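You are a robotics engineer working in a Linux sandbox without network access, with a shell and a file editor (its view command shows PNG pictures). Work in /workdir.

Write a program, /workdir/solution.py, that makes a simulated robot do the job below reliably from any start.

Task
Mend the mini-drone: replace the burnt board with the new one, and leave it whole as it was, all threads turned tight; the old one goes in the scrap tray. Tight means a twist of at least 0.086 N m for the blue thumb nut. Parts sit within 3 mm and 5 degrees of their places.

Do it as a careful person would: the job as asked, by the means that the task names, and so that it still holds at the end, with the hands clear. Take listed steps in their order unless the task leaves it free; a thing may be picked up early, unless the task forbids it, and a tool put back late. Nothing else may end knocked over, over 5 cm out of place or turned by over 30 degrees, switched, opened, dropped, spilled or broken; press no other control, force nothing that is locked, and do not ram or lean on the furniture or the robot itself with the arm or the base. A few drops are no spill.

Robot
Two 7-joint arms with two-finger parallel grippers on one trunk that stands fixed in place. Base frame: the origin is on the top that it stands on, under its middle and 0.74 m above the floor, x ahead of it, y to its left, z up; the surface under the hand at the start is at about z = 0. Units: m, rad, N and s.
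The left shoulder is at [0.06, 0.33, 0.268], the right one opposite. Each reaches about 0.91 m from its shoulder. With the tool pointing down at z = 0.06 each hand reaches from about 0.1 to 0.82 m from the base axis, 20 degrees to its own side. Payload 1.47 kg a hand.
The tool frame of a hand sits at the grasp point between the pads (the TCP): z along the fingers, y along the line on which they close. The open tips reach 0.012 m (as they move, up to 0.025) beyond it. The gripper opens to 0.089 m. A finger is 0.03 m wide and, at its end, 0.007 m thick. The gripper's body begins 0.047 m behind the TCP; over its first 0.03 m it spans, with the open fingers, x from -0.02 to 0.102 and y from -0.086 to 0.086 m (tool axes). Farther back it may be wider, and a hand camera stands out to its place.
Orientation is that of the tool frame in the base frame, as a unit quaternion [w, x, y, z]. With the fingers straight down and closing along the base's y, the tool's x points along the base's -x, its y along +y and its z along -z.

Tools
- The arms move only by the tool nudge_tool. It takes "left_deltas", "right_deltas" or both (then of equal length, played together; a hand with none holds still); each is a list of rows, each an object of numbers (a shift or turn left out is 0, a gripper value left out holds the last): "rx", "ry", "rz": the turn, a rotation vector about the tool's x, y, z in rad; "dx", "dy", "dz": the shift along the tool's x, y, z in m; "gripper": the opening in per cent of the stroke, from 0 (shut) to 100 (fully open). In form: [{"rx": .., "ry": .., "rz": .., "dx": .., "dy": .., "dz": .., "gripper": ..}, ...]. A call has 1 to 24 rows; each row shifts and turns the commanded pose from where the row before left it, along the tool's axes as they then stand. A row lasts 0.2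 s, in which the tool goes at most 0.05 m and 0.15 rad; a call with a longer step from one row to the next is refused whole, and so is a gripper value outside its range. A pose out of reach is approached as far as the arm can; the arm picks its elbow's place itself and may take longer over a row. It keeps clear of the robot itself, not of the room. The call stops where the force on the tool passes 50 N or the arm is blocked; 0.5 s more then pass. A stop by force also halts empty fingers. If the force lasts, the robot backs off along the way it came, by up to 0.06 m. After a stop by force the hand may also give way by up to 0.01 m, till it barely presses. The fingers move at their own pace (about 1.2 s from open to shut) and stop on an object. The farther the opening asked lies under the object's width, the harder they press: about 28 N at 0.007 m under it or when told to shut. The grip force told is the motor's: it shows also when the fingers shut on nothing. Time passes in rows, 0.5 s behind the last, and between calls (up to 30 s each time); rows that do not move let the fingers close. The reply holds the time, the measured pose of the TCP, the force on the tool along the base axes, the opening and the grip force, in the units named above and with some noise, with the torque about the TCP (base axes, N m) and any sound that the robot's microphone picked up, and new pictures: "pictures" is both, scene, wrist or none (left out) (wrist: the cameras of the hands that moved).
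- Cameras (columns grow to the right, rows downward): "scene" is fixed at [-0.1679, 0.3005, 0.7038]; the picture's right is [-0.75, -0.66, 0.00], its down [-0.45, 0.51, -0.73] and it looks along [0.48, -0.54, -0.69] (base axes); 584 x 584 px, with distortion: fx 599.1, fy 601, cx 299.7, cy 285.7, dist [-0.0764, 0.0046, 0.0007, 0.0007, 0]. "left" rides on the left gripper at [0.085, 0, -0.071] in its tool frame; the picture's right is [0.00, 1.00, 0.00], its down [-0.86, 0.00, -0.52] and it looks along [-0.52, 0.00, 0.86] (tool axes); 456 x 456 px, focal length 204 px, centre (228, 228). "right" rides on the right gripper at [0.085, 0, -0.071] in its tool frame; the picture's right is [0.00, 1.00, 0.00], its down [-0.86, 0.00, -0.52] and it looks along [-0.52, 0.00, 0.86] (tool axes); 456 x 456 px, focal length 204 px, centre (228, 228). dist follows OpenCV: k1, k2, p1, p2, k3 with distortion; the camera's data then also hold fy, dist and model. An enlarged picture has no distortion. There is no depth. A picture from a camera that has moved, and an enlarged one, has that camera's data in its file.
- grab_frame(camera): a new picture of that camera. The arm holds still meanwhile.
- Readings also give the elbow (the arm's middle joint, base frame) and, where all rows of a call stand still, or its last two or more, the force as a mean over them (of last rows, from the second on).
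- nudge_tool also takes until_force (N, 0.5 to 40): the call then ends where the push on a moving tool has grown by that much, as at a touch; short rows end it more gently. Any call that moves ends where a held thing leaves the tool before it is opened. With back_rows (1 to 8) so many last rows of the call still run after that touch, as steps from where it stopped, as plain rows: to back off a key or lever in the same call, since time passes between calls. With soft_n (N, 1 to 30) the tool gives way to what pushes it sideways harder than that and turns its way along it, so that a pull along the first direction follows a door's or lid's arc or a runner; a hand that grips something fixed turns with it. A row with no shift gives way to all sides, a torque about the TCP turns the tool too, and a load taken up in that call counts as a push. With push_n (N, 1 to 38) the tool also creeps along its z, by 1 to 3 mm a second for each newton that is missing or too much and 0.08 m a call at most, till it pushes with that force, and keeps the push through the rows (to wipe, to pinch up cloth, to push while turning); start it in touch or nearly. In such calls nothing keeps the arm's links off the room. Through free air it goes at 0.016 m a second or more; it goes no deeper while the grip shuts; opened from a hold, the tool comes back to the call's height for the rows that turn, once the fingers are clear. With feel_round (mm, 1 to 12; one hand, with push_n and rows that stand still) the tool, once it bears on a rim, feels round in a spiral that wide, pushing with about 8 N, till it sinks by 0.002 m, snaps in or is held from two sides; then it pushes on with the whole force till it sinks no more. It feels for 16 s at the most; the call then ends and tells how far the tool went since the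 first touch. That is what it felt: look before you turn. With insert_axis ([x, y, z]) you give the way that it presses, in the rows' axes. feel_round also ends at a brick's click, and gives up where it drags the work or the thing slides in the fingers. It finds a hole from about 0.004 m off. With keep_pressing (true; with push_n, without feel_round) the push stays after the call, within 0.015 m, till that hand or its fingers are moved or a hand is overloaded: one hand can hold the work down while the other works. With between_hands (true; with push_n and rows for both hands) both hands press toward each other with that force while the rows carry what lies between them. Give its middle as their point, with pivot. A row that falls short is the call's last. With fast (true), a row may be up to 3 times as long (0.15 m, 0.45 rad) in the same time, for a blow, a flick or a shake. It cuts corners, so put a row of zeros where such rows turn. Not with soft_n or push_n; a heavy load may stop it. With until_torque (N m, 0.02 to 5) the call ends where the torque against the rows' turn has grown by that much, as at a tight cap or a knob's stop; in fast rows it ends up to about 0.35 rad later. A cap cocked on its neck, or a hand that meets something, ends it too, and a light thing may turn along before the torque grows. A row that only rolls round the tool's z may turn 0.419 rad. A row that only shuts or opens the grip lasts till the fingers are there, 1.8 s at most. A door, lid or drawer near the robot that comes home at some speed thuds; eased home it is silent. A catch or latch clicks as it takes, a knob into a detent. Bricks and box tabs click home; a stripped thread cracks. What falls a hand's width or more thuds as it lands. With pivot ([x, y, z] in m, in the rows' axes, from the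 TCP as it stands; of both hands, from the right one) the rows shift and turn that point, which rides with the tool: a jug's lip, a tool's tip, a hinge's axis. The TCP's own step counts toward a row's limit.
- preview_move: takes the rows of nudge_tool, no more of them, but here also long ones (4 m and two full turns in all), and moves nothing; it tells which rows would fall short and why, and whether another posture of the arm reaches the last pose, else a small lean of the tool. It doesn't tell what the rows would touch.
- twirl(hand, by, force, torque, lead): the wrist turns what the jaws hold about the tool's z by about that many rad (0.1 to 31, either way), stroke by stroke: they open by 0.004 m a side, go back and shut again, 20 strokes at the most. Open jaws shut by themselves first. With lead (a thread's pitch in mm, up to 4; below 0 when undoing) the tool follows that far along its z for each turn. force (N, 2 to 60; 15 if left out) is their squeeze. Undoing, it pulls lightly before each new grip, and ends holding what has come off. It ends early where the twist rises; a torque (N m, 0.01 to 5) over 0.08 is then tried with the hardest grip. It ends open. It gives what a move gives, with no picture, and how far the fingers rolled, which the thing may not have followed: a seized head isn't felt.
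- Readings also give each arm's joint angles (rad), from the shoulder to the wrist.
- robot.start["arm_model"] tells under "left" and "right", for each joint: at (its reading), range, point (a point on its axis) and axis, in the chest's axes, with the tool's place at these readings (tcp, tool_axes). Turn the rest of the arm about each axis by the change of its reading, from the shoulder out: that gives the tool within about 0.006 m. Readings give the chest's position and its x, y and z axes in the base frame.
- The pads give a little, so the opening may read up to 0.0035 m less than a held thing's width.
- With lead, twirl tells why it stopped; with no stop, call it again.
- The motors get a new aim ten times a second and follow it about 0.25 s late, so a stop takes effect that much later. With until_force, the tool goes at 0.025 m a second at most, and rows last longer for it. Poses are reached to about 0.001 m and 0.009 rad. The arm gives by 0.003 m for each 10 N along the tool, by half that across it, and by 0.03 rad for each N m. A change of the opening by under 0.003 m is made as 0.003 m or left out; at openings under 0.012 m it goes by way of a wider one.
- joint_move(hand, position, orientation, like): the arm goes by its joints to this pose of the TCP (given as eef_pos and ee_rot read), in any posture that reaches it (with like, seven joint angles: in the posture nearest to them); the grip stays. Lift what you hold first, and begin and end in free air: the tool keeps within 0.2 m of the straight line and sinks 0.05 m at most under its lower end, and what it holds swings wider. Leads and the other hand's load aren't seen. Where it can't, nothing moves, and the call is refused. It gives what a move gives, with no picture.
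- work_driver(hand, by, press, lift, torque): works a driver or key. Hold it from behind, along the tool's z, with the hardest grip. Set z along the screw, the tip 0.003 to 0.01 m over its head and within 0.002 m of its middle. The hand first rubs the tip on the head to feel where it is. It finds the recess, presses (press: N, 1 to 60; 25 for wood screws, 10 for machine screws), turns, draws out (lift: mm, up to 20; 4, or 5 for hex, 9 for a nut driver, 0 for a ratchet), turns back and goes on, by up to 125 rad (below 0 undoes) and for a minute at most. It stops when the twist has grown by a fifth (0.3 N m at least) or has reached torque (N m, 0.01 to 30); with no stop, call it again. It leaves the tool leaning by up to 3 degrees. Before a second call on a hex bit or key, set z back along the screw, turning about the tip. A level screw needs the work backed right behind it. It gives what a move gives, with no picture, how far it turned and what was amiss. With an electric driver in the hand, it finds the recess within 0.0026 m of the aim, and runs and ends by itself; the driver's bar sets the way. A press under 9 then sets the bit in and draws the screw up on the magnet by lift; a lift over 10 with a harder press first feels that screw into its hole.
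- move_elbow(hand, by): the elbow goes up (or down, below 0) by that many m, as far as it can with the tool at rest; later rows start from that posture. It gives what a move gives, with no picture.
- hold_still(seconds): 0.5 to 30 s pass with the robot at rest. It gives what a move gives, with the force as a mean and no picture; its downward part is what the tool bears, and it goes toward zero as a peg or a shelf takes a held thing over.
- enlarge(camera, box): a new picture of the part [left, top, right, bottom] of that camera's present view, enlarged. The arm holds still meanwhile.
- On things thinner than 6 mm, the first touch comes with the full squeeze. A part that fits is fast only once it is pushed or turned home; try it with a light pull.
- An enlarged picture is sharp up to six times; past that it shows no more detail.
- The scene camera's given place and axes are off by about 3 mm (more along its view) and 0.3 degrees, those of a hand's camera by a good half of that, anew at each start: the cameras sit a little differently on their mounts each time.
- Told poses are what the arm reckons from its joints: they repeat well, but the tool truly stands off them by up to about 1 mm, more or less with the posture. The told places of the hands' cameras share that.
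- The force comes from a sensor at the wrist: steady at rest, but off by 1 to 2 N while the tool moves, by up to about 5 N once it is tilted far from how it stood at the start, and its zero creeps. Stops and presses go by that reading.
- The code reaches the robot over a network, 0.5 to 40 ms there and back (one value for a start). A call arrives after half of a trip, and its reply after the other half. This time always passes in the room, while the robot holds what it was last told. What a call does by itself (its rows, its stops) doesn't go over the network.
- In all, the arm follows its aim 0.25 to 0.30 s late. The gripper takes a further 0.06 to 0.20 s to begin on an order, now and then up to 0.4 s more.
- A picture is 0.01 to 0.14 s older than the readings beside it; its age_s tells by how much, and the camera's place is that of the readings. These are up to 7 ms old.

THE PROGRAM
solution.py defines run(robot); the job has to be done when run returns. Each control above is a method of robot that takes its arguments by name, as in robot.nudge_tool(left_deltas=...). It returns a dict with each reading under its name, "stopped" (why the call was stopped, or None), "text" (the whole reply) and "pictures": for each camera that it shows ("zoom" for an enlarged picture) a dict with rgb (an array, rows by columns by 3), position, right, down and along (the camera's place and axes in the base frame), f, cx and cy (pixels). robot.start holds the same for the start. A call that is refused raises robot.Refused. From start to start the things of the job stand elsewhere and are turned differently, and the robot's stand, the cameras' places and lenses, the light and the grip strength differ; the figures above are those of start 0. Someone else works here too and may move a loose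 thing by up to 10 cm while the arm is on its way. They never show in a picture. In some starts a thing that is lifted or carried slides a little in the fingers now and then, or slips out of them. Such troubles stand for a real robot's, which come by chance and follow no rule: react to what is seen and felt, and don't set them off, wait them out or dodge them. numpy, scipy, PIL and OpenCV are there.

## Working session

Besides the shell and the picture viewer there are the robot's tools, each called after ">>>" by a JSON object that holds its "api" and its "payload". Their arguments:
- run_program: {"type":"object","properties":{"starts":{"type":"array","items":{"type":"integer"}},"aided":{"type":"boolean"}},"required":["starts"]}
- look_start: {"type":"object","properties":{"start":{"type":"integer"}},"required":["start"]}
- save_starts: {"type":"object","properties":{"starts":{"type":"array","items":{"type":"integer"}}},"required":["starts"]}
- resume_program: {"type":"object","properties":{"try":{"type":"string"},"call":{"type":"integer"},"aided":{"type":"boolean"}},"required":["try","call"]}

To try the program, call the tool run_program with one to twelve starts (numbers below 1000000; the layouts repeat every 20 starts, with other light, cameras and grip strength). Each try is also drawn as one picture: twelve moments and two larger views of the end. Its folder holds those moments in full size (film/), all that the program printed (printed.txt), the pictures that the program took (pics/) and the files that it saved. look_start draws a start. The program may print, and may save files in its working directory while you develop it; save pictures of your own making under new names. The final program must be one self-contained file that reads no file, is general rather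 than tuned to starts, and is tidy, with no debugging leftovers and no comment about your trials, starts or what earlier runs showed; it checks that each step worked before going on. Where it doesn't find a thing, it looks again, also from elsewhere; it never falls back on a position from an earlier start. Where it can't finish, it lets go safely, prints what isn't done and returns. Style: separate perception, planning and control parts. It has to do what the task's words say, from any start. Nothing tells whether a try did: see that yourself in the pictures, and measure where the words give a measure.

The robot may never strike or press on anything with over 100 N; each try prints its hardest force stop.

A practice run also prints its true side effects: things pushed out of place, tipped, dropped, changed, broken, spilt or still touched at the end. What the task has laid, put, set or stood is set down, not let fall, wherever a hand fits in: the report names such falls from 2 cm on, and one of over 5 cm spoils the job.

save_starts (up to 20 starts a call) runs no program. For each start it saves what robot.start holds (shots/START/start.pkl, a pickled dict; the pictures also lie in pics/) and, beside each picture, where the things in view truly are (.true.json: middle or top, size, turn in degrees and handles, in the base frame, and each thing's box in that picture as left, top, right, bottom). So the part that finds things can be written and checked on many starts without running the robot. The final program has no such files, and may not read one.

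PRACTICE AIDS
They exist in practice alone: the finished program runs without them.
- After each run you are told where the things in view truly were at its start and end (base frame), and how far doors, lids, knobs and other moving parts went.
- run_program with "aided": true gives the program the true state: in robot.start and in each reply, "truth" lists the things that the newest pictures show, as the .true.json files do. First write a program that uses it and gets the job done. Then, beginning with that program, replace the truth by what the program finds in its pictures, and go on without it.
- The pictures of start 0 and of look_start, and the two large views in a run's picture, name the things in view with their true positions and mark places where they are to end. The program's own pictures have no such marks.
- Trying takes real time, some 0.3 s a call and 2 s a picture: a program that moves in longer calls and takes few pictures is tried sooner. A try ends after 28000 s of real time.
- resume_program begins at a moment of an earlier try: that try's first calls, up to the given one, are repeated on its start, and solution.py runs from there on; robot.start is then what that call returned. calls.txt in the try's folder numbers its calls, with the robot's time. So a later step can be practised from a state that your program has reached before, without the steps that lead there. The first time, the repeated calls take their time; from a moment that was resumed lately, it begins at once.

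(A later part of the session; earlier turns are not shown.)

>>> {"api": "run_program", "payload": {"starts": [1,3,5,6,7,11,13,15,17,19], "aided": true}}

```text
start 1: the program ran to its end; ended at 1009 s after 584 calls; force stops 0; side effects: none; picture: runs/024_start1/film.png
truly, at the start (base frame, m): ducted frame middle [0.184, -0.179, 0.03], turned -92.0 degrees; new board middle [0.264, 0.024, 0.01], turned 142.0 degrees; drone canopy middle [0.185, -0.179, 0.043], turned -92.0 degrees; blue thumb nut middle [0.154, -0.177, 0.059], turned -92.0 degrees; blue thumb nut middle [0.216, -0.18, 0.059], turned -92.0 degrees; burnt board middle [0.185, -0.179, 0.038], turned -92.0 degrees; scrap tray top [0.23, -0.35, 0.004], turned -93.0 degrees; mini-drone leaflet middle [0.543, -0.163, 0.133], turned -89.0 degrees; spares pad middle [0.312, -0.004, 0.004], turned -108.0 degrees; scrap tray middle [0.23, -0.35, 0.011], turned -93.0 degrees; lithium cell middle [0.381, 0.143, 0.041], turned -90.0 degrees; lithium cell middle [0.329, 0.143, 0.041], turned -90.0 degrees; lithium cell middle [0.381, 0.195, 0.041], turned -90.0 degrees; lithium cell middle [0.329, 0.195, 0.041], turned -90.0 degrees; red socket cap middle [0.243, 0.16, 0.014], turned -90.0 degrees; cell stand middle [0.355, 0.195, 0.009], turned -90.0 degrees
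truly, at the end (base frame, m): ducted frame middle [0.183, -0.189, 0.03], turned -87.0 degrees; new board middle [0.194, -0.279, 0.017], turned 109.0 degrees; drone canopy middle [0.346, -0.143, 0.01], turned -149.0 degrees; blue thumb nut middle [0.199, -0.028, 0.006], turned 14.0 degrees; blue thumb nut middle [0.2, 0.024, 0.006], turned -13.0 degrees; burnt board middle [0.231, -0.35, 0.009], turned -93.0 degrees; scrap tray top [0.23, -0.35, 0.004], turned -93.0 degrees; lithium cell middle [0.329, 0.195, 0.041], turned -90.0 degrees; lithium cell middle [0.329, 0.143, 0.041], turned -90.0 degrees; lithium cell middle [0.329, 0.247, 0.041], turned -90.0 degrees; lithium cell middle [0.381, 0.195, 0.041], turned -90.0 degrees; lithium cell middle [0.381, 0.143, 0.041], turned -90.0 degrees; purple fuse middle [0.243, 0.23, 0.024], turned -90.0 degrees; cell stand middle [0.355, 0.195, 0.009], turned -90.0 degrees; red socket cap middle [0.243, 0.16, 0.014], turned -90.0 degrees; small parts board middle [0.215, 0.195, 0.01], turned -90.0 degrees
board
done look 19
done off 85
done off 146
done off 169
done scrap 203
done take 225
DROP [ 192. -168.  135.] [([190.0, -173.0, 46.0], -95.0, 22)] 232
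recover there is no room for the new board 308
done recover 385
HELD [([327.0, -301.0, 44.0], 84.0, 0)]
test go the arm didn't get through: out of reach
DROP [ 171. -270.  135.] [([194.0, -279.0, 17.0], 109.0, 90)] 394
recover the new board isn't in view 456
recover the new board isn't in view 516
recover the new board isn't in view 581

start 3: the program ran to its end; ended at 757 s after 431 calls; force stops 0; side effects: none; picture: runs/024_start3/film.png
truly, at the start (base frame, m): ducted frame middle [0.237, -0.117, 0.03], turned -91.0 degrees; drone canopy middle [0.238, -0.117, 0.043], turned -91.0 degrees; blue thumb nut middle [0.207, -0.117, 0.059], turned -91.0 degrees; blue thumb nut middle [0.269, -0.118, 0.059], turned -91.0 degrees; burnt board middle [0.238, -0.117, 0.038], turned -91.0 degrees; scrap tray top [0.23, -0.3, 0.004], turned -93.0 degrees; mini-drone leaflet middle [0.509, -0.219, 0.133], turned -77.0 degrees; scrap tray middle [0.23, -0.3, 0.011], turned -93.0 degrees; lithium cell middle [0.381, 0.193, 0.041], turned -90.0 degrees; lithium cell middle [0.329, 0.193, 0.041], turned -90.0 degrees; lithium cell middle [0.381, 0.245, 0.041], turned -90.0 degrees; spares pad middle [0.217, 0.087, 0.004], turned -102.0 degrees; lithium cell middle [0.329, 0.245, 0.041], turned -90.0 degrees; cell stand middle [0.355, 0.245, 0.009], turned -90.0 degrees
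truly, at the end (base frame, m): ducted frame middle [0.237, -0.114, 0.03], turned -88.0 degrees; new board middle [0.296, -0.082, 0.033], turned 32.0 degrees; drone canopy middle [0.326, 0.035, 0.01], turned -88.0 degrees; blue thumb nut middle [0.339, -0.239, 0.006], turned 16.0 degrees; blue thumb nut middle [0.422, 0.067, 0.006], turned 42.0 degrees; burnt board middle [0.229, -0.299, 0.009], turned -93.0 degrees; scrap tray top [0.23, -0.3, 0.004], turned -93.0 degrees; lithium cell middle [0.381, 0.193, 0.041], turned -90.0 degrees; lithium cell middle [0.381, 0.245, 0.041], turned -90.0 degrees; lithium cell middle [0.329, 0.193, 0.041], turned -90.0 degrees; lithium cell middle [0.329, 0.245, 0.041], turned -90.0 degrees; lithium cell middle [0.329, 0.297, 0.041], turned -90.0 degrees; cell stand middle [0.355, 0.245, 0.009], turned -90.0 degrees; red socket cap middle [0.243, 0.21, 0.014], turned -90.0 degrees; small parts board middle [0.215, 0.245, 0.01], turned -90.0 degrees; spares pad middle [0.217, 0.087, 0.004], turned -102.0 degrees
board
done look 19
done off 80
done off 140
done off 163
done scrap 197
done take 218
DROP [ 252. -136.  135.] [([259.0, -160.0, 36.0], -47.0, 6)] 225
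done recover 241
HELD [([256.0, -162.0, 76.0], -47.0, 6)]
DROP [297. -73. 135.] [([296.0, -82.0, 33.0], 32.0, 51)] 249
recover the new board isn't in view 306
recover the new board isn't in view 364
recover the new board isn't in view 428

start 5: the program ran to its end; ended at 418 s after 277 calls; force stops 0; side effects: none; picture: runs/024_start5/film.png
truly, at the start (base frame, m): ducted frame middle [0.211, -0.162, 0.03], turned -98.0 degrees; new board middle [0.458, -0.169, 0.005], turned -76.0 degrees; drone canopy middle [0.212, -0.162, 0.043], turned -98.0 degrees; blue thumb nut middle [0.181, -0.158, 0.059], turned -98.0 degrees; blue thumb nut middle [0.243, -0.166, 0.059], turned -98.0 degrees; burnt board middle [0.212, -0.162, 0.038], turned -98.0 degrees; scrap tray top [0.28, -0.35, 0.004], turned -93.0 degrees; scrap tray middle [0.28, -0.35, 0.011], turned -93.0 degrees; mini-drone leaflet middle [0.61, -0.151, 0.133], turned -89.0 degrees; lithium cell middle [0.431, 0.143, 0.041], turned -90.0 degrees; lithium cell middle [0.379, 0.143, 0.041], turned -90.0 degrees; lithium cell middle [0.431, 0.195, 0.041], turned -90.0 degrees; spares pad middle [0.28, 0.01, 0.004], turned -86.0 degrees; lithium cell middle [0.379, 0.195, 0.041], turned -90.0 degrees; cell stand middle [0.405, 0.195, 0.009], turned -90.0 degrees; lithium cell middle [0.431, 0.247, 0.041], turned -90.0 degrees
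truly, at the end (base frame, m): ducted frame middle [0.21, -0.161, 0.03], turned -94.0 degrees; new board middle [0.458, -0.169, 0.005], turned -76.0 degrees; drone canopy middle [0.378, -0.123, 0.01], turned -152.0 degrees; blue thumb nut middle [0.189, -0.019, 0.006], turned -24.0 degrees; blue thumb nut middle [0.347, -0.207, 0.006], turned 33.0 degrees; burnt board middle [0.212, -0.161, 0.038], turned -94.0 degrees; scrap tray top [0.28, -0.35, 0.004], turned -93.0 degrees; mini-drone leaflet middle [0.61, -0.151, 0.133], turned -89.0 degrees; spares pad middle [0.28, 0.01, 0.004], turned -86.0 degrees; lithium cell middle [0.379, 0.143, 0.041], turned -90.0 degrees; scrap tray middle [0.28, -0.35, 0.011], turned -93.0 degrees; lithium cell middle [0.431, 0.143, 0.041], turned -90.0 degrees; red socket cap middle [0.293, 0.16, 0.014], turned -90.0 degrees; lithium cell middle [0.379, 0.195, 0.041], turned -90.0 degrees; brass thumb nut middle [0.237, 0.16, 0.012], turned 90.0 degrees; cell stand middle [0.405, 0.195, 0.009], turned -90.0 degrees
canopy
done look 19
done off 81
done off 141
done take 157
DROP [ 253. -171.  135.] [([265.0, -159.0, 48.0], -118.0, 15)] 164
done recover 180
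HELD [([275.0, -157.0, 87.0], -118.0, 15)]
DROP [ 239. -144.  135.] [([239.0, -163.0, 54.0], -111.0, 2)] 188
done recover 204
HELD [([239.0, -162.0, 95.0], -111.0, 2)]
DROP [ 219. -164.  135.] [([224.0, -185.0, 55.0], -160.0, 32)] 212
recover the fingers missed the canopy 225
done recover 266
HELD [([373.0, -124.0, 50.0], -152.0, 0)]

start 6: the program ran to its end; ended at 732 s after 410 calls; force stops 0; side effects: none; picture: runs/024_start6/film.png
truly, at the start (base frame, m): ducted frame middle [0.236, -0.102, 0.03], turned -89.0 degrees; new board middle [0.374, -0.105, 0.005], turned 124.0 degrees; drone canopy middle [0.237, -0.102, 0.043], turned -89.0 degrees; blue thumb nut middle [0.206, -0.103, 0.059], turned -89.0 degrees; blue thumb nut middle [0.268, -0.102, 0.059], turned -89.0 degrees; burnt board middle [0.237, -0.102, 0.038], turned -89.0 degrees; scrap tray top [0.23, -0.3, 0.004], turned -93.0 degrees; mini-drone leaflet middle [0.548, -0.091, 0.133], turned -86.0 degrees; lithium cell middle [0.381, 0.193, 0.041], turned -90.0 degrees; scrap tray middle [0.23, -0.3, 0.011], turned -93.0 degrees; lithium cell middle [0.329, 0.193, 0.041], turned -90.0 degrees; spares pad middle [0.23, 0.06, 0.004], turned -86.0 degrees; cell stand middle [0.355, 0.245, 0.009], turned -90.0 degrees; red socket cap middle [0.243, 0.21, 0.014], turned -90.0 degrees; small parts board middle [0.215, 0.245, 0.01], turned -90.0 degrees
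truly, at the end (base frame, m): ducted frame middle [0.236, -0.102, 0.03], turned -87.0 degrees; new board middle [0.345, -0.106, 0.005], turned 64.0 degrees; drone canopy middle [0.348, 0.045, 0.01], turned -117.0 degrees; blue thumb nut middle [0.368, -0.185, 0.006], turned 18.0 degrees; blue thumb nut middle [0.326, -0.229, 0.006], turned -16.0 degrees; burnt board middle [0.228, -0.3, 0.009], turned -93.0 degrees; scrap tray top [0.23, -0.3, 0.004], turned -93.0 degrees; spares pad middle [0.23, 0.06, 0.004], turned -86.0 degrees; scrap tray middle [0.23, -0.3, 0.011], turned -93.0 degrees; mini-drone leaflet middle [0.548, -0.091, 0.133], turned -86.0 degrees; lithium cell middle [0.329, 0.193, 0.041], turned -90.0 degrees; lithium cell middle [0.381, 0.193, 0.041], turned -90.0 degrees; small parts board middle [0.215, 0.245, 0.01], turned -90.0 degrees; cell stand middle [0.355, 0.245, 0.009], turned -90.0 degrees
board
done look 19
done off 80
done off 141
done off 164
done scrap 198
done take 221
DROP [ 312. -103.  135.] [([345.0, -106.0, 5.0], 64.0, 180)] 228
recover the new board isn't in view 285
recover the new board isn't in view 343
recover the new board isn't in view 407

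start 7: the program ran to its end; ended at 830 s after 485 calls; force stops 0; side effects: none; picture: runs/024_start7/film.png
truly, at the start (base frame, m): ducted frame middle [0.267, -0.113, 0.03], turned -101.0 degrees; new board middle [0.399, 0.062, 0.005], turned 116.0 degrees; drone canopy middle [0.268, -0.113, 0.043], turned -101.0 degrees; blue thumb nut middle [0.237, -0.107, 0.059], turned -101.0 degrees; blue thumb nut middle [0.298, -0.119, 0.059], turned -101.0 degrees; burnt board middle [0.268, -0.113, 0.038], turned -101.0 degrees; scrap tray top [0.28, -0.3, 0.004], turned -93.0 degrees; mini-drone leaflet middle [0.568, -0.152, 0.133], turned -82.0 degrees; lithium cell middle [0.431, 0.193, 0.041], turned -90.0 degrees; scrap tray middle [0.28, -0.3, 0.011], turned -93.0 degrees; lithium cell middle [0.379, 0.193, 0.041], turned -90.0 degrees; spares pad middle [0.28, 0.06, 0.004], turned -86.0 degrees; lithium cell middle [0.431, 0.245, 0.041], turned -90.0 degrees; lithium cell middle [0.379, 0.245, 0.041], turned -90.0 degrees; cell stand middle [0.405, 0.245, 0.009], turned -90.0 degrees; red socket cap middle [0.293, 0.21, 0.014], turned -90.0 degrees
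truly, at the end (base frame, m): ducted frame middle [0.268, -0.112, 0.03], turned -99.0 degrees; new board middle [0.303, -0.153, 0.037], turned 34.0 degrees; drone canopy middle [0.168, 0.054, 0.01], turned -159.0 degrees; blue thumb nut middle [0.38, -0.006, 0.006], turned 90.0 degrees; blue thumb nut middle [0.409, -0.166, 0.006], turned -27.0 degrees; burnt board middle [0.281, -0.3, 0.009], turned 177.0 degrees; scrap tray top [0.28, -0.3, 0.004], turned -93.0 degrees; spares pad middle [0.28, 0.06, 0.004], turned -86.0 degrees; scrap tray middle [0.28, -0.3, 0.011], turned -93.0 degrees; brass thumb nut middle [0.237, 0.21, 0.012], turned 90.0 degrees; red socket cap middle [0.293, 0.21, 0.014], turned -90.0 degrees; lithium cell middle [0.379, 0.193, 0.041], turned -90.0 degrees; mini-drone leaflet middle [0.568, -0.152, 0.133], turned -82.0 degrees; lithium cell middle [0.431, 0.193, 0.041], turned -90.0 degrees; small parts board middle [0.265, 0.245, 0.01], turned -90.0 degrees; lithium cell middle [0.379, 0.245, 0.041], turned -90.0 degrees
board
done look 19
done off 80
done off 141
off the canopy slipped out of the fingers 158
done off 183
done scrap 217
done take 238
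DROP [ 328. -107.  135.] [([407.0, -111.0, 5.0], -24.0, 0)] 245
done recover 271
HELD [([407.0, -111.0, 45.0], -24.0, 0)]
DROP [ 320. -110.  135.] [([321.0, -106.0, 37.0], 89.0, 8)] 279
done recover 295
HELD [([326.0, -106.0, 77.0], 89.0, 8)]
DROP [ 301. -120.  135.] [([303.0, -153.0, 37.0], 34.0, 180)] 303
recover the new board isn't in view 360
recover the new board isn't in view 418
recover the new board isn't in view 482

start 11: the program ran to its end; ended at 732 s after 411 calls; force stops 0; side effects: none; picture: runs/024_start11/film.png
truly, at the start (base frame, m): ducted frame middle [0.267, -0.115, 0.03], turned -98.0 degrees; new board middle [0.139, 0.111, 0.011], turned 121.0 degrees; drone canopy middle [0.268, -0.115, 0.043], turned -98.0 degrees; blue thumb nut middle [0.237, -0.111, 0.059], turned -98.0 degrees; blue thumb nut middle [0.299, -0.12, 0.059], turned -98.0 degrees; burnt board middle [0.268, -0.115, 0.038], turned -98.0 degrees; scrap tray top [0.23, -0.3, 0.004], turned -93.0 degrees; mini-drone leaflet middle [0.55, -0.087, 0.133], turned -93.0 degrees; lithium cell middle [0.381, 0.193, 0.041], turned -90.0 degrees; lithium cell middle [0.329, 0.193, 0.041], turned -90.0 degrees; lithium cell middle [0.381, 0.245, 0.041], turned -90.0 degrees; scrap tray middle [0.23, -0.3, 0.011], turned -93.0 degrees; lithium cell middle [0.329, 0.245, 0.041], turned -90.0 degrees; cell stand middle [0.355, 0.245, 0.009], turned -90.0 degrees; lithium cell middle [0.381, 0.297, 0.041], turned -90.0 degrees; lithium cell middle [0.329, 0.297, 0.041], turned -90.0 degrees
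truly, at the end (base frame, m): ducted frame middle [0.268, -0.115, 0.03], turned -93.0 degrees; new board middle [0.274, -0.108, 0.046], turned 166.0 degrees; drone canopy middle [0.315, 0.046, 0.01], turned -123.0 degrees; blue thumb nut middle [0.389, -0.017, 0.006], turned 92.0 degrees; blue thumb nut middle [0.41, -0.091, 0.006], turned -145.0 degrees; burnt board middle [0.229, -0.3, 0.009], turned -93.0 degrees; scrap tray top [0.23, -0.3, 0.004], turned -93.0 degrees; lithium cell middle [0.381, 0.193, 0.041], turned -90.0 degrees; lithium cell middle [0.381, 0.245, 0.041], turned -90.0 degrees; lithium cell middle [0.329, 0.193, 0.041], turned -90.0 degrees; lithium cell middle [0.329, 0.245, 0.041], turned -90.0 degrees; lithium cell middle [0.381, 0.297, 0.041], turned -90.0 degrees; lithium cell middle [0.329, 0.297, 0.041], turned -90.0 degrees; cell stand middle [0.355, 0.245, 0.009], turned -90.0 degrees; purple fuse middle [0.243, 0.28, 0.024], turned -90.0 degrees; red socket cap middle [0.243, 0.21, 0.014], turned -90.0 degrees
board
done look 19
done off 80
done off 141
done off 165
done scrap 199
done take 220
DROP [ 294. -117.  135.] [([274.0, -108.0, 46.0], 166.0, 152)] 228
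recover the new board isn't in view 286
recover the new board isn't in view 344
recover the new board isn't in view 408

start 13: the program ran to its end; ended at 530 s after 336 calls; force stops 0; side effects: none; picture: runs/024_start13/film.png
truly, at the start (base frame, m): ducted frame middle [0.19, -0.119, 0.03], turned -78.0 degrees; new board middle [0.272, 0.136, 0.013], turned 5.0 degrees; drone canopy middle [0.191, -0.119, 0.043], turned -78.0 degrees; blue thumb nut middle [0.16, -0.126, 0.059], turned -78.0 degrees; blue thumb nut middle [0.221, -0.113, 0.059], turned -78.0 degrees; burnt board middle [0.191, -0.119, 0.038], turned -78.0 degrees; scrap tray top [0.23, -0.3, 0.004], turned -93.0 degrees; scrap tray middle [0.23, -0.3, 0.011], turned -93.0 degrees; mini-drone leaflet middle [0.459, -0.155, 0.133], turned -88.0 degrees; lithium cell middle [0.381, 0.193, 0.041], turned -90.0 degrees; lithium cell middle [0.329, 0.193, 0.041], turned -90.0 degrees; spares pad middle [0.264, 0.091, 0.004], turned -71.0 degrees; lithium cell middle [0.381, 0.245, 0.041], turned -90.0 degrees; lithium cell middle [0.329, 0.245, 0.041], turned -90.0 degrees; cell stand middle [0.355, 0.245, 0.009], turned -90.0 degrees; lithium cell middle [0.381, 0.297, 0.041], turned -90.0 degrees
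truly, at the end (base frame, m): ducted frame middle [0.191, -0.122, 0.03], turned -76.0 degrees; new board middle [0.326, -0.112, 0.005], turned -87.0 degrees; drone canopy middle [0.169, 0.045, 0.01], turned -166.0 degrees; blue thumb nut middle [0.294, 0.004, 0.006], turned -9.0 degrees; blue thumb nut middle [0.315, -0.049, 0.006], turned -94.0 degrees; burnt board middle [0.228, -0.301, 0.009], turned -93.0 degrees; scrap tray top [0.23, -0.3, 0.004], turned -93.0 degrees; mini-drone leaflet middle [0.459, -0.155, 0.133], turned -88.0 degrees; scrap tray middle [0.23, -0.3, 0.011], turned -93.0 degrees; spares pad middle [0.264, 0.091, 0.004], turned -71.0 degrees; lithium cell middle [0.329, 0.193, 0.041], turned -90.0 degrees; lithium cell middle [0.381, 0.193, 0.041], turned -90.0 degrees; red socket cap middle [0.243, 0.21, 0.014], turned -90.0 degrees; lithium cell middle [0.329, 0.245, 0.041], turned -90.0 degrees; lithium cell middle [0.381, 0.245, 0.041], turned -90.0 degrees; brass thumb nut middle [0.187, 0.21, 0.012], turned 90.0 degrees
board
done look 19
done off 81
done off 142
done off 166
done scrap 200
done take 221
DROP [ 235. -103.  135.] [([323.0, -84.0, 5.0], -71.0, 0)] 228
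done recover 277
HELD [([315.0, -216.0, 45.0], -132.0, 0)]
DROP [ 203. -110.  135.] [([202.0, -86.0, 37.0], -3.0, 1)] 285
done recover 301
HELD [([202.0, -86.0, 77.0], -3.0, 1)]
DROP [ 208. -143.  135.] [([212.0, -152.0, 37.0], 3.0, 7)] 309
done recover 325
HELD [([213.0, -157.0, 77.0], 3.0, 7)]

start 15: the program ran to its end; ended at 357 s after 217 calls; force stops 0; side effects: none; picture: runs/024_start15/film.png
truly, at the start (base frame, m): ducted frame middle [0.211, -0.156, 0.03], turned -88.0 degrees; new board middle [0.398, -0.119, 0.005], turned 22.0 degrees; drone canopy middle [0.212, -0.156, 0.043], turned -88.0 degrees; blue thumb nut middle [0.181, -0.158, 0.059], turned -88.0 degrees; blue thumb nut middle [0.243, -0.155, 0.059], turned -88.0 degrees; burnt board middle [0.212, -0.156, 0.038], turned -88.0 degrees; scrap tray top [0.28, -0.35, 0.004], turned -93.0 degrees; scrap tray middle [0.28, -0.35, 0.011], turned -93.0 degrees; mini-drone leaflet middle [0.611, -0.158, 0.133], turned -90.0 degrees; spares pad middle [0.28, 0.01, 0.004], turned -86.0 degrees; lithium cell middle [0.379, 0.143, 0.041], turned -90.0 degrees; lithium cell middle [0.431, 0.143, 0.041], turned -90.0 degrees; lithium cell middle [0.379, 0.195, 0.041], turned -90.0 degrees; lithium cell middle [0.431, 0.195, 0.041], turned -90.0 degrees; red socket cap middle [0.293, 0.16, 0.014], turned -90.0 degrees; cell stand middle [0.405, 0.195, 0.009], turned -90.0 degrees
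truly, at the end (base frame, m): ducted frame middle [0.21, -0.157, 0.03], turned -84.0 degrees; new board middle [0.398, -0.119, 0.005], turned 22.0 degrees; drone canopy middle [0.211, -0.155, 0.043], turned -177.0 degrees; blue thumb nut middle [0.19, -0.018, 0.006], turned -13.0 degrees; blue thumb nut middle [0.358, -0.174, 0.006], turned 21.0 degrees; burnt board middle [0.211, -0.156, 0.038], turned -84.0 degrees; scrap tray top [0.28, -0.35, 0.004], turned -93.0 degrees; spares pad middle [0.28, 0.01, 0.004], turned -86.0 degrees; scrap tray middle [0.28, -0.35, 0.011], turned -93.0 degrees; brass thumb nut middle [0.237, 0.16, 0.012], turned 90.0 degrees; red socket cap middle [0.293, 0.16, 0.014], turned -90.0 degrees; lithium cell middle [0.379, 0.143, 0.041], turned -90.0 degrees; lithium cell middle [0.431, 0.143, 0.041], turned -90.0 degrees; small parts board middle [0.265, 0.195, 0.01], turned -90.0 degrees; mini-drone leaflet middle [0.611, -0.158, 0.133], turned -90.0 degrees; lithium cell middle [0.379, 0.195, 0.041], turned -90.0 degrees
canopy
done look 19
done off 81
done off 141
done take 157
DROP [ 213. -156.  135.] [([211.0, -155.0, 43.0], -177.0, 0)] 164
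recover the fingers missed the canopy 177
recover the fingers missed the canopy 192
recover the fingers missed the canopy 214

start 17: the program ran to its end; ended at 423 s after 266 calls; force stops 0; side effects: none; picture: runs/024_start17/film.png
truly, at the start (base frame, m): ducted frame middle [0.189, -0.127, 0.03], turned -86.0 degrees; new board middle [0.161, 0.077, 0.005], turned -124.0 degrees; drone canopy middle [0.19, -0.127, 0.043], turned -86.0 degrees; blue thumb nut middle [0.159, -0.129, 0.059], turned -86.0 degrees; blue thumb nut middle [0.221, -0.125, 0.059], turned -86.0 degrees; burnt board middle [0.19, -0.127, 0.038], turned -86.0 degrees; scrap tray top [0.28, -0.3, 0.004], turned -93.0 degrees; scrap tray middle [0.28, -0.3, 0.011], turned -93.0 degrees; mini-drone leaflet middle [0.582, -0.128, 0.133], turned -93.0 degrees; spares pad middle [0.28, 0.06, 0.004], turned -86.0 degrees; lithium cell middle [0.379, 0.193, 0.041], turned -90.0 degrees; lithium cell middle [0.431, 0.193, 0.041], turned -90.0 degrees; lithium cell middle [0.379, 0.245, 0.041], turned -90.0 degrees; lithium cell middle [0.431, 0.245, 0.041], turned -90.0 degrees; red socket cap middle [0.293, 0.21, 0.014], turned -90.0 degrees
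truly, at the end (base frame, m): ducted frame middle [0.19, -0.127, 0.03], turned -83.0 degrees; new board middle [0.161, 0.077, 0.005], turned -124.0 degrees; drone canopy middle [0.191, -0.124, 0.043], turned -174.0 degrees; blue thumb nut middle [0.338, -0.176, 0.006], turned 17.0 degrees; blue thumb nut middle [0.19, 0.024, 0.006], turned -9.0 degrees; burnt board middle [0.191, -0.127, 0.038], turned -83.0 degrees; scrap tray top [0.28, -0.3, 0.004], turned -93.0 degrees; scrap tray middle [0.28, -0.3, 0.011], turned -93.0 degrees; spares pad middle [0.28, 0.06, 0.004], turned -86.0 degrees; brass thumb nut middle [0.237, 0.21, 0.012], turned 90.0 degrees; red socket cap middle [0.293, 0.21, 0.014], turned -90.0 degrees; mini-drone leaflet middle [0.582, -0.128, 0.133], turned -93.0 degrees; lithium cell middle [0.379, 0.193, 0.041], turned -90.0 degrees; small parts board middle [0.265, 0.245, 0.01], turned -90.0 degrees; lithium cell middle [0.431, 0.193, 0.041], turned -90.0 degrees; lithium cell middle [0.379, 0.245, 0.041], turned -90.0 degrees
canopy
done look 19
done off 80
done off 141
done take 157
DROP [ 188. -148.  135.] [([200.0, -156.0, 48.0], -172.0, 12)] 164
done recover 180
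HELD [([203.0, -164.0, 88.0], -172.0, 12)]
DROP [ 196. -142.  135.] [([197.0, -150.0, 48.0], -155.0, 11)] 188
done recover 205
HELD [([202.0, -167.0, 84.0], -156.0, 12)]
DROP [ 192. -125.  135.] [([191.0, -124.0, 43.0], -174.0, 0)] 213
recover the fingers missed the canopy 226
recover the fingers missed the canopy 241
recover the fingers missed the canopy 263

start 19: the program ran to its end; ended at 743 s after 407 calls; force stops 0; side effects: none; picture: runs/024_start19/film.png
truly, at the start (base frame, m): ducted frame middle [0.326, -0.125, 0.03], turned -92.0 degrees; new board middle [0.315, 0.03, 0.005], turned -29.0 degrees; drone canopy middle [0.327, -0.125, 0.043], turned -92.0 degrees; blue thumb nut middle [0.296, -0.124, 0.059], turned -92.0 degrees; blue thumb nut middle [0.358, -0.126, 0.059], turned -92.0 degrees; burnt board middle [0.327, -0.125, 0.038], turned -92.0 degrees; scrap tray top [0.23, -0.3, 0.004], turned -93.0 degrees; mini-drone leaflet middle [0.569, -0.115, 0.133], turned -90.0 degrees; scrap tray middle [0.23, -0.3, 0.011], turned -93.0 degrees; lithium cell middle [0.381, 0.193, 0.041], turned -90.0 degrees; lithium cell middle [0.329, 0.193, 0.041], turned -90.0 degrees; lithium cell middle [0.381, 0.245, 0.041], turned -90.0 degrees; lithium cell middle [0.329, 0.245, 0.041], turned -90.0 degrees; lithium cell middle [0.381, 0.297, 0.041], turned -90.0 degrees; cell stand middle [0.355, 0.245, 0.009], turned -90.0 degrees; spares pad middle [0.23, 0.06, 0.004], turned -86.0 degrees
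truly, at the end (base frame, m): ducted frame middle [0.326, -0.126, 0.03], turned -86.0 degrees; new board middle [0.325, -0.123, 0.05], turned 172.0 degrees; drone canopy middle [0.158, -0.122, 0.01], turned -146.0 degrees; blue thumb nut middle [0.379, 0.015, 0.006], turned 39.0 degrees; blue thumb nut middle [0.369, 0.067, 0.006], turned 41.0 degrees; burnt board middle [0.23, -0.301, 0.009], turned -93.0 degrees; scrap tray top [0.23, -0.3, 0.004], turned -93.0 degrees; scrap tray middle [0.23, -0.3, 0.011], turned -93.0 degrees; spares pad middle [0.23, 0.06, 0.004], turned -86.0 degrees; mini-drone leaflet middle [0.569, -0.115, 0.133], turned -90.0 degrees; lithium cell middle [0.329, 0.193, 0.041], turned -90.0 degrees; red socket cap middle [0.243, 0.21, 0.014], turned -90.0 degrees; brass thumb nut middle [0.187, 0.21, 0.012], turned 90.0 degrees; lithium cell middle [0.329, 0.245, 0.041], turned -90.0 degrees; small parts board middle [0.215, 0.245, 0.01], turned -90.0 degrees; cell stand middle [0.355, 0.245, 0.009], turned -90.0 degrees
board
done look 19
done off 80
done off 140
done off 163
done scrap 197
done take 218
DROP [ 344. -125.  135.] [([325.0, -123.0, 50.0], 172.0, 90)] 225
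recover the new board isn't in view 282
recover the new board isn't in view 340
recover the new board isn't in view 404
```

```bash
cd /workdir; ls; cat build.sh; wc -l src/*.py; ls runs | tail -20
```

```text
__pycache__
build.sh
dev
layouts.txt
pics
runs
shots
solution.py
src
start0
view
#!/bin/sh
# ./build.sh [dev/extra.py ...] : src/*.py (+ extras) -> solution.py
cd /workdir && cat src/*.py "$@" > solution.py && python -m py_compile solution.py && wc -l solution.py
  106 src/00_head.py
  242 src/10_models.py
  136 src/20_fit.py
  239 src/30_table.py
  318 src/40_plan.py
  263 src/50_control.py
  207 src/60_bench.py
  324 src/70_job.py
 1835 total
022_start7
022_start8
023_start0
023_start13
023_start14
023_start18
023_start2
023_start4
023_start8
023_start9
024_start1
024_start11
024_start13
024_start15
024_start17
024_start19
024_start3
024_start5
024_start6
024_start7
```

```bash
cd /workdir; cat src/00_head.py src/10_models.py
```

```text
"""Mend the mini-drone: swap its burnt board for the new one and close it up again.

The left hand does the work; the right one holds the drone down while the nuts are screwed on.

Parts of this file:
  geometry    rigid poses as 4 x 4 matrices
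  models      shapes and sizes of the parts
  perception  colour maps of the table, and edge fits of the models in close pictures
  planning    arm postures, free places on the table and grasps
  control     guarded moves, grips and screwing strokes
  tracking    looking for the parts, and noting where they are
  job         the steps of the repair, each one checked before the next
"""
import collections
import itertools
import re

import cv2
import numpy as np
from scipy.spatial.transform import Rotation

MM = 1e-3


class Trouble(Exception):
    """The job can't be finished."""


class Setback(Trouble):
    """A step went wrong, and may be tried again."""


# ======================================================================================
# Geometry
# ======================================================================================

def turn(vector):
    return Rotation.from_rotvec(vector).as_matrix()


def turn_vector(matrix):
    return Rotation.from_matrix(matrix[:3, :3]).as_rotvec()


def pose(place=(0, 0, 0), axes=np.eye(3)):
    out = np.eye(4)
    out[:3, :3], out[:3, 3] = axes, place
    return out


def level(place, yaw):
    return pose(place, turn([0, 0, yaw]))


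def inverse(frame):
    return np.linalg.inv(frame)


def carry(frame, points):
    return np.asarray(points, float) @ frame[:3, :3].T + frame[:3, 3]


def shifted(frame, by):
    return pose(frame[:3, 3] + by, frame[:3, :3])


def raised(frame, by):
    return shifted(frame, [0, 0, by])


def box(x_range, y_range, z_range):
    return np.array(list(itertools.product(x_range, y_range, z_range)))


def wrap(angle):
    return (angle + np.pi) % (2 * np.pi) - np.pi


def heading(angle):
    return np.array([np.cos(angle), np.sin(angle), 0.0])


def yaw_of(frame):
    return np.arctan2(frame[1, 0], frame[0, 0])


def tilt_of(frame):
    return np.arccos(np.clip(frame[2, 2], -1, 1))


def flat_gap(a, b):
    return float(np.hypot(a[0] - b[0], a[1] - b[1]))


HALF_TURN = level([0, 0, 0], np.pi)
FINGERS_DOWN = np.diag([-1.0, 1.0, -1.0])


def tool_pose(place, yaw):
    """Fingers straight down; the hand camera stands behind the TCP and looks toward yaw."""
    return pose(place, turn([0, 0, yaw]) @ FINGERS_DOWN)


def tool_yaw(frame):
    return np.arctan2(-frame[0, 1], frame[1, 1])


# ======================================================================================
# Models (millimetres; origin in the middle of the underside, x toward the drone's nose)
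# ======================================================================================

PLATE_Z = 0.033           # the drone's top plate above the table
STUDS = np.array([[0.031, 0, 0], [-0.031, 0, 0]])
STUD_HEIGHT = 0.028
DUCTS = box((-0.048, 0.048), (-0.048, 0.048), [0])
DUCT_RADIUS, DUCT_HEIGHT = 0.045, 0.030
PAD_HEIGHT = 0.008
TRAY_FLOOR = 0.004
PITCH = 0.0007
THREAD_LEAD = PITCH / (2 * np.pi)       # per radian
THREAD_LENGTH = 0.004     # a loose nut rests this far above its seat

# Mixes of red, green and blue that are high on one side of an edge and low on the other.
LIGHT, TEAL, BLUE, GOLD, RED = range(5)
MIXES = np.array([[0.33, 0.34, 0.33], [-1.0, 1.4, -0.4], [0.0, -1.0, 1.0], [0.7, 0.3, -0.6], [1.0, -0.6, -0.4]],
                 np.float32)


def rectangle(x0, x1, y0, y1):
    return np.array([[x0, y0], [x1, y0], [x1, y1], [x0, y1]], float)


def disc(x, y, radius, corners=24):
    angle = np.arange(corners) * 2 * np.pi / corners
    return np.c_[x + radius * np.cos(angle), y + radius * np.sin(angle)]


def rounded(half_x, half_y, radius):
    arcs = []
    for quarter, (sx, sy) in enumerate([(1, 1), (-1, 1), (-1, -1), (1, -1)]):
        angle = (quarter + np.linspace(0, 1, 7)) * np.pi / 2
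        arcs.append(np.c_[sx * (half_x - radius) + radius * np.cos(angle),
                          sy * (half_y - radius) + radius * np.sin(angle)])
    return np.vstack(arcs)


def arrow(tail, neck, tip, shaft, head):
    return np.array([[tail, -shaft], [neck, -shaft], [neck, -head], [tip, 0],
                     [neck, head], [neck, shaft], [tail, shaft]], float)


class Model:
    """The edges of a part that a camera can find, and a plain painting of it from above.

    Each edge sample has a place, a tangent with the higher value of its colour mix on the
    left, and may be seen only from eyes that face (+1) or don't face (-1) its wall.
    """

    def __init__(self, name, size):
        self.name, self.size = name, np.array(size) * MM
        self.samples, self.posts, self.paints = [], [], []

    def edge(self, outline, z, mix, step=1.5, hole=False, facing=0):
        for a, b in zip(outline, np.roll(outline, -1, axis=0)):
            length = np.linalg.norm(b - a)
            count = max(1, int(length / step + 0.01))
            along = (b - a) / length
            for point in a + np.outer((np.arange(count) + 0.5) / count, b - a):
                self.samples.append([*(point * MM), z * MM, *(-along if hole else along), 0, mix, facing])

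    def wall(self, outline, bottom, top, mix, step=1.5):
        """The silhouette of an upright prism."""
        self.edge(outline, top, mix, step, facing=-1)
        self.edge(outline, bottom, mix, step, facing=1)

    def post(self, x, y, radius, bottom, top, mix):
        """The two sides of an upright cylinder."""
        self.posts.append((np.array([x, y]) * MM, radius * MM, np.arange(bottom, top, 1.0) * MM, mix))

    def paint(self, outline, colour):
        self.paints.append((outline * MM, colour))

    def edges_from(self, eye):
        """Places, tangents and mixes of the edges that an eye (in the part's frame) sees."""
        rows = np.array(self.samples).reshape(-1, 8)
        sight = eye - rows[:, :3]
        faces = (rows[:, 4] * sight[:, 0] - rows[:, 3] * sight[:, 1]) / np.linalg.norm(sight, axis=1)
        rows = [rows[(rows[:, 7] == 0) | (rows[:, 7] * faces > 0.03)]]
        for middle, radius, heights, mix in self.posts:
            toward = eye[:2] - middle
            if np.linalg.norm(toward) > 0.25 * eye[2]:
                side = np.array([-toward[1], toward[0]]) / np.linalg.norm(toward)
                rows += [[[*(middle + sign * radius * side), z, 0, 0, sign, mix, 0] for z in heights]
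                         for sign in (1, -1)]
        rows = np.vstack(rows)
        return rows[:, :3], rows[:, 3:6], rows[:, 6].astype(int)

    def picture(self, yaw, grain):
        """The painting turned by yaw, at grain metres a pixel, and its mask."""
        fine = 4
        half = int(max(np.linalg.norm(outline, axis=1).max() for outline, _ in self.paints) / grain) + 1
        canvas = np.zeros(((2 * half + 1) * fine,) * 2 + (4,), np.uint8)
        for outline, colour in self.paints:
            points = (outline @ turn([0, 0, yaw])[:2, :2].T / grain + half + 0.5) * fine - 0.5
            cv2.fillPoly(canvas, [np.round(points).astype(np.int32)], (*colour, 255))
        canvas = cv2.resize(canvas, (2 * half + 1,) * 2, interpolation=cv2.INTER_AREA).astype(np.float32)
        return canvas[..., :3], (canvas[..., 3] > 250).astype(np.float32)


class Turned(Model):
    """A bored stack of cylinders, each (radius, bottom, top), that may be seen from any side."""

    def __init__(self, name, size, drums, bore, mix):
        super().__init__(name, size)
        self.drums, self.bore, self.mix = np.array(drums) * MM, bore * MM, mix

    @staticmethod
    def pierced(drum, eye, points):
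        """Whether the lines from the eye through the points pass through the drum."""
        sight = points - eye
        ends = np.sort((drum[1:] - eye[2]) / (sight[:, 2:] + 1e-9), axis=1)
        nearest = np.clip(-sight[:, :2] @ eye[:2] / ((sight[:, :2] ** 2).sum(1) + 1e-12), *ends.T)
        return np.linalg.norm(eye[:2] + nearest[:, None] * sight[:, :2], axis=1) < drum[0] + 0.3 * MM

    def edges_from(self, eye):
        outward = np.c_[disc(0, 0, 1, 48), np.zeros(48)]
        around, across = np.cross([0, 0, 1], outward), np.cross([0, 0, 1], eye)
        distance, edges = np.linalg.norm(eye), []
        for index, (radius, bottom, top) in enumerate(self.drums):
            rows = []
            for z, facing in ((top, -1), (bottom, 1)):
                rim, above = radius * outward + [0, 0, z], np.sign(eye[2] - z)
                rows += list(np.c_[rim, above * around][facing * above * ((eye - rim) * outward).sum(1) > 0.03 * distance])
            if np.linalg.norm(across) > 0.25 * distance:
                rows += [[*(sign * radius * across[:2] / np.linalg.norm(across)), z, 0, 0, sign]
                         for sign in (1, -1) for z in np.arange(bottom + 0.6 * MM, top, MM)]
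            rows = np.array(rows).reshape(-1, 6)
            for other in np.delete(self.drums, index, axis=0):
                rows = rows[~self.pierced(other, eye, rows[:, :3])]
            edges.append(rows)
        z = self.size[2] * (eye[2] > 0)
        if abs(eye[2] - z) > 0.35 * distance:
            edges.append(np.c_[self.bore * outward + [0, 0, z], -np.sign(eye[2]) * around][::2])
        rows = np.vstack(edges)
        return rows[:, :3], rows[:, 3:], np.full(len(rows), self.mix)


def board_model():
    board = Model("board", (34, 34, 9))
    board.paint(rounded(17, 17, 3.5), (25, 70, 45))
    board.paint(rectangle(-6.5, 10.5, -7.5, 7.5), (30, 30, 36))
    board.paint(rectangle(-17, -11.2, -4.3, 4.3), (130, 130, 130))
    board.paint(rectangle(14.6, 17, -8.5, 8.5), (140, 125, 50))
    mark = arrow(-4.63, 1.2, 8.72, 2.08, 5.77)
    board.paint(mark, (195, 190, 180))
    board.edge(mark, 7.9, LIGHT, step=0.8)
    for side in (1, -1):
        socket = rectangle(-8.82, 8.82, *sorted((side * 12.8, side * 17.28)))
        board.paint(socket, (185, 180, 165))
        board.wall(socket, 4.8, 8.7, LIGHT)
        for end in (1, -1):
            board.paint(disc(end * 12.75, side * 12.75, 3), (25, 55, 95))
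            board.edge(disc(end * 12.75, side * 12.75, 3, 16), 8.8, BLUE, facing=-1)
            board.edge(disc(end * 12.75, side * 12.75, 1.42, 10), 8.8, BLUE, hole=True)
    for y in np.arange(-4, 5) * 1.98:
        board.edge(rectangle(14.77, 17.19, y - 0.66, y + 0.66), 4.8, GOLD, step=2)
    return board


def canopy_model(vents):
    canopy = Model("canopy", (84, 45, 20))
    canopy.wall(rounded(42.08, 22.55, 9), 0, 20, TEAL, step=3)
    for x in np.arange(-15, 16, 6) if vents else ():
        canopy.edge(rectangle(x - 1.2, x + 1.2, -14, 14), 20, TEAL, step=3, hole=True)
    return canopy


def tray_model():
    tray = Model("tray", (100, 100, 22))
    tray.wall(rounded(50.1, 50.1, 8), 2, 20.5, RED, step=4)
    return tray


def plate_model():
    """The drone's bare top plate, with its studs and its arrow."""
    plate = Model("plate", (91, 48, 28))
    plate.edge(rounded(45.3, 24, 9), 0, LIGHT, step=3, hole=True, facing=-1)
    for end in (1, -1):
        plate.post(end * 31, 0, 2.14, 3, 25, LIGHT)
        plate.wall(disc(end * 31, 0, 2.1, 20), 0, 27, LIGHT)
    mark = arrow(-8.24, -1.02, 8.36, 2.61, 7.2)
    plate.paint(rectangle(-20, 20, -20, 20), (40, 42, 50))
    plate.paint(mark, (220, 220, 220))
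    plate.edge(mark, 0.35, LIGHT, step=0.8)
    return plate


def drone_model():
    """The ducted frame as it looks from above, with or without what sits on its plate."""
    drone = Model("drone", (190, 190, 33))
    drone.paint(disc(0, 0, 70), (110, 105, 100))
    for x, y in rectangle(-48, 48, -48, 48):
        drone.paint(disc(x, y, 52), (150, 145, 135))
    drone.paint(rectangle(-8, 8, -55, 55), (55, 55, 58))
    for x, y in rectangle(-48, 48, -48, 48):
        drone.paint(disc(x, y, 47), (175, 172, 168))
        drone.paint(disc(x, y, 43), (105, 92, 90))
        drone.paint(disc(x, y, 32), (95, 58, 68))
        drone.paint(disc(x, y, 12), (28, 28, 32))
    drone.paint(rounded(45, 24, 9), (32, 48, 52))
    return drone


BOARD, TRAY, PLATE, DRONE = board_model(), tray_model(), plate_model(), drone_model()
CANOPY, CANOPY_SHELL = canopy_model(vents=True), canopy_model(vents=False)
NUT = Turned("thumb nut", (16, 16, 12), [(8.06, 3.9, 11.35), (5.5, 0.3, 3.9)], 2.4, BLUE)


MOUNTED, HELD, ASIDE, ASTRAY, SCRAPPED = range(5)


class Part:
    """A part of the drone: how it is held, where it belongs and where it was last seen."""

    def __init__(self, name, model, tip_height=0.0, gap=0.0, entry=0.0, seat=(0, 0, 0), burnt=None, state=MOUNTED):
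        self.name, self.model, self.burnt, self.state = name, model, burnt, state
        self.width = model.size[1]
        self.opening = self.width + gap
        self.tip_height = tip_height        # of the fingertips over its underside
        self.entry = entry                  # height over its seat at which it meets its pins or studs
        self.seat = level(seat, 0)          # in the frame of the drone's plate
        self.quarters = {NUT: np.arange(8) / 2, CANOPY: (0, 2)}.get(model, range(4))
        self.leeway = {NUT: 0.0014, CANOPY: 0.004}.get(model, 0.003)      # one that stops no higher over its seat is in
        self.pose = None
        self.rise = 0.0                     # how far a nut stands up its thread
        self.tight = False

    @property
    def mounted(self):
        return self.state == MOUNTED

    @property
    def middle(self):
        return carry(self.pose, [0, 0, self.model.size[2] / 2])

    @property
    def toppled(self):
        return self.model is NUT and tilt_of(self.pose) > 0.5
```

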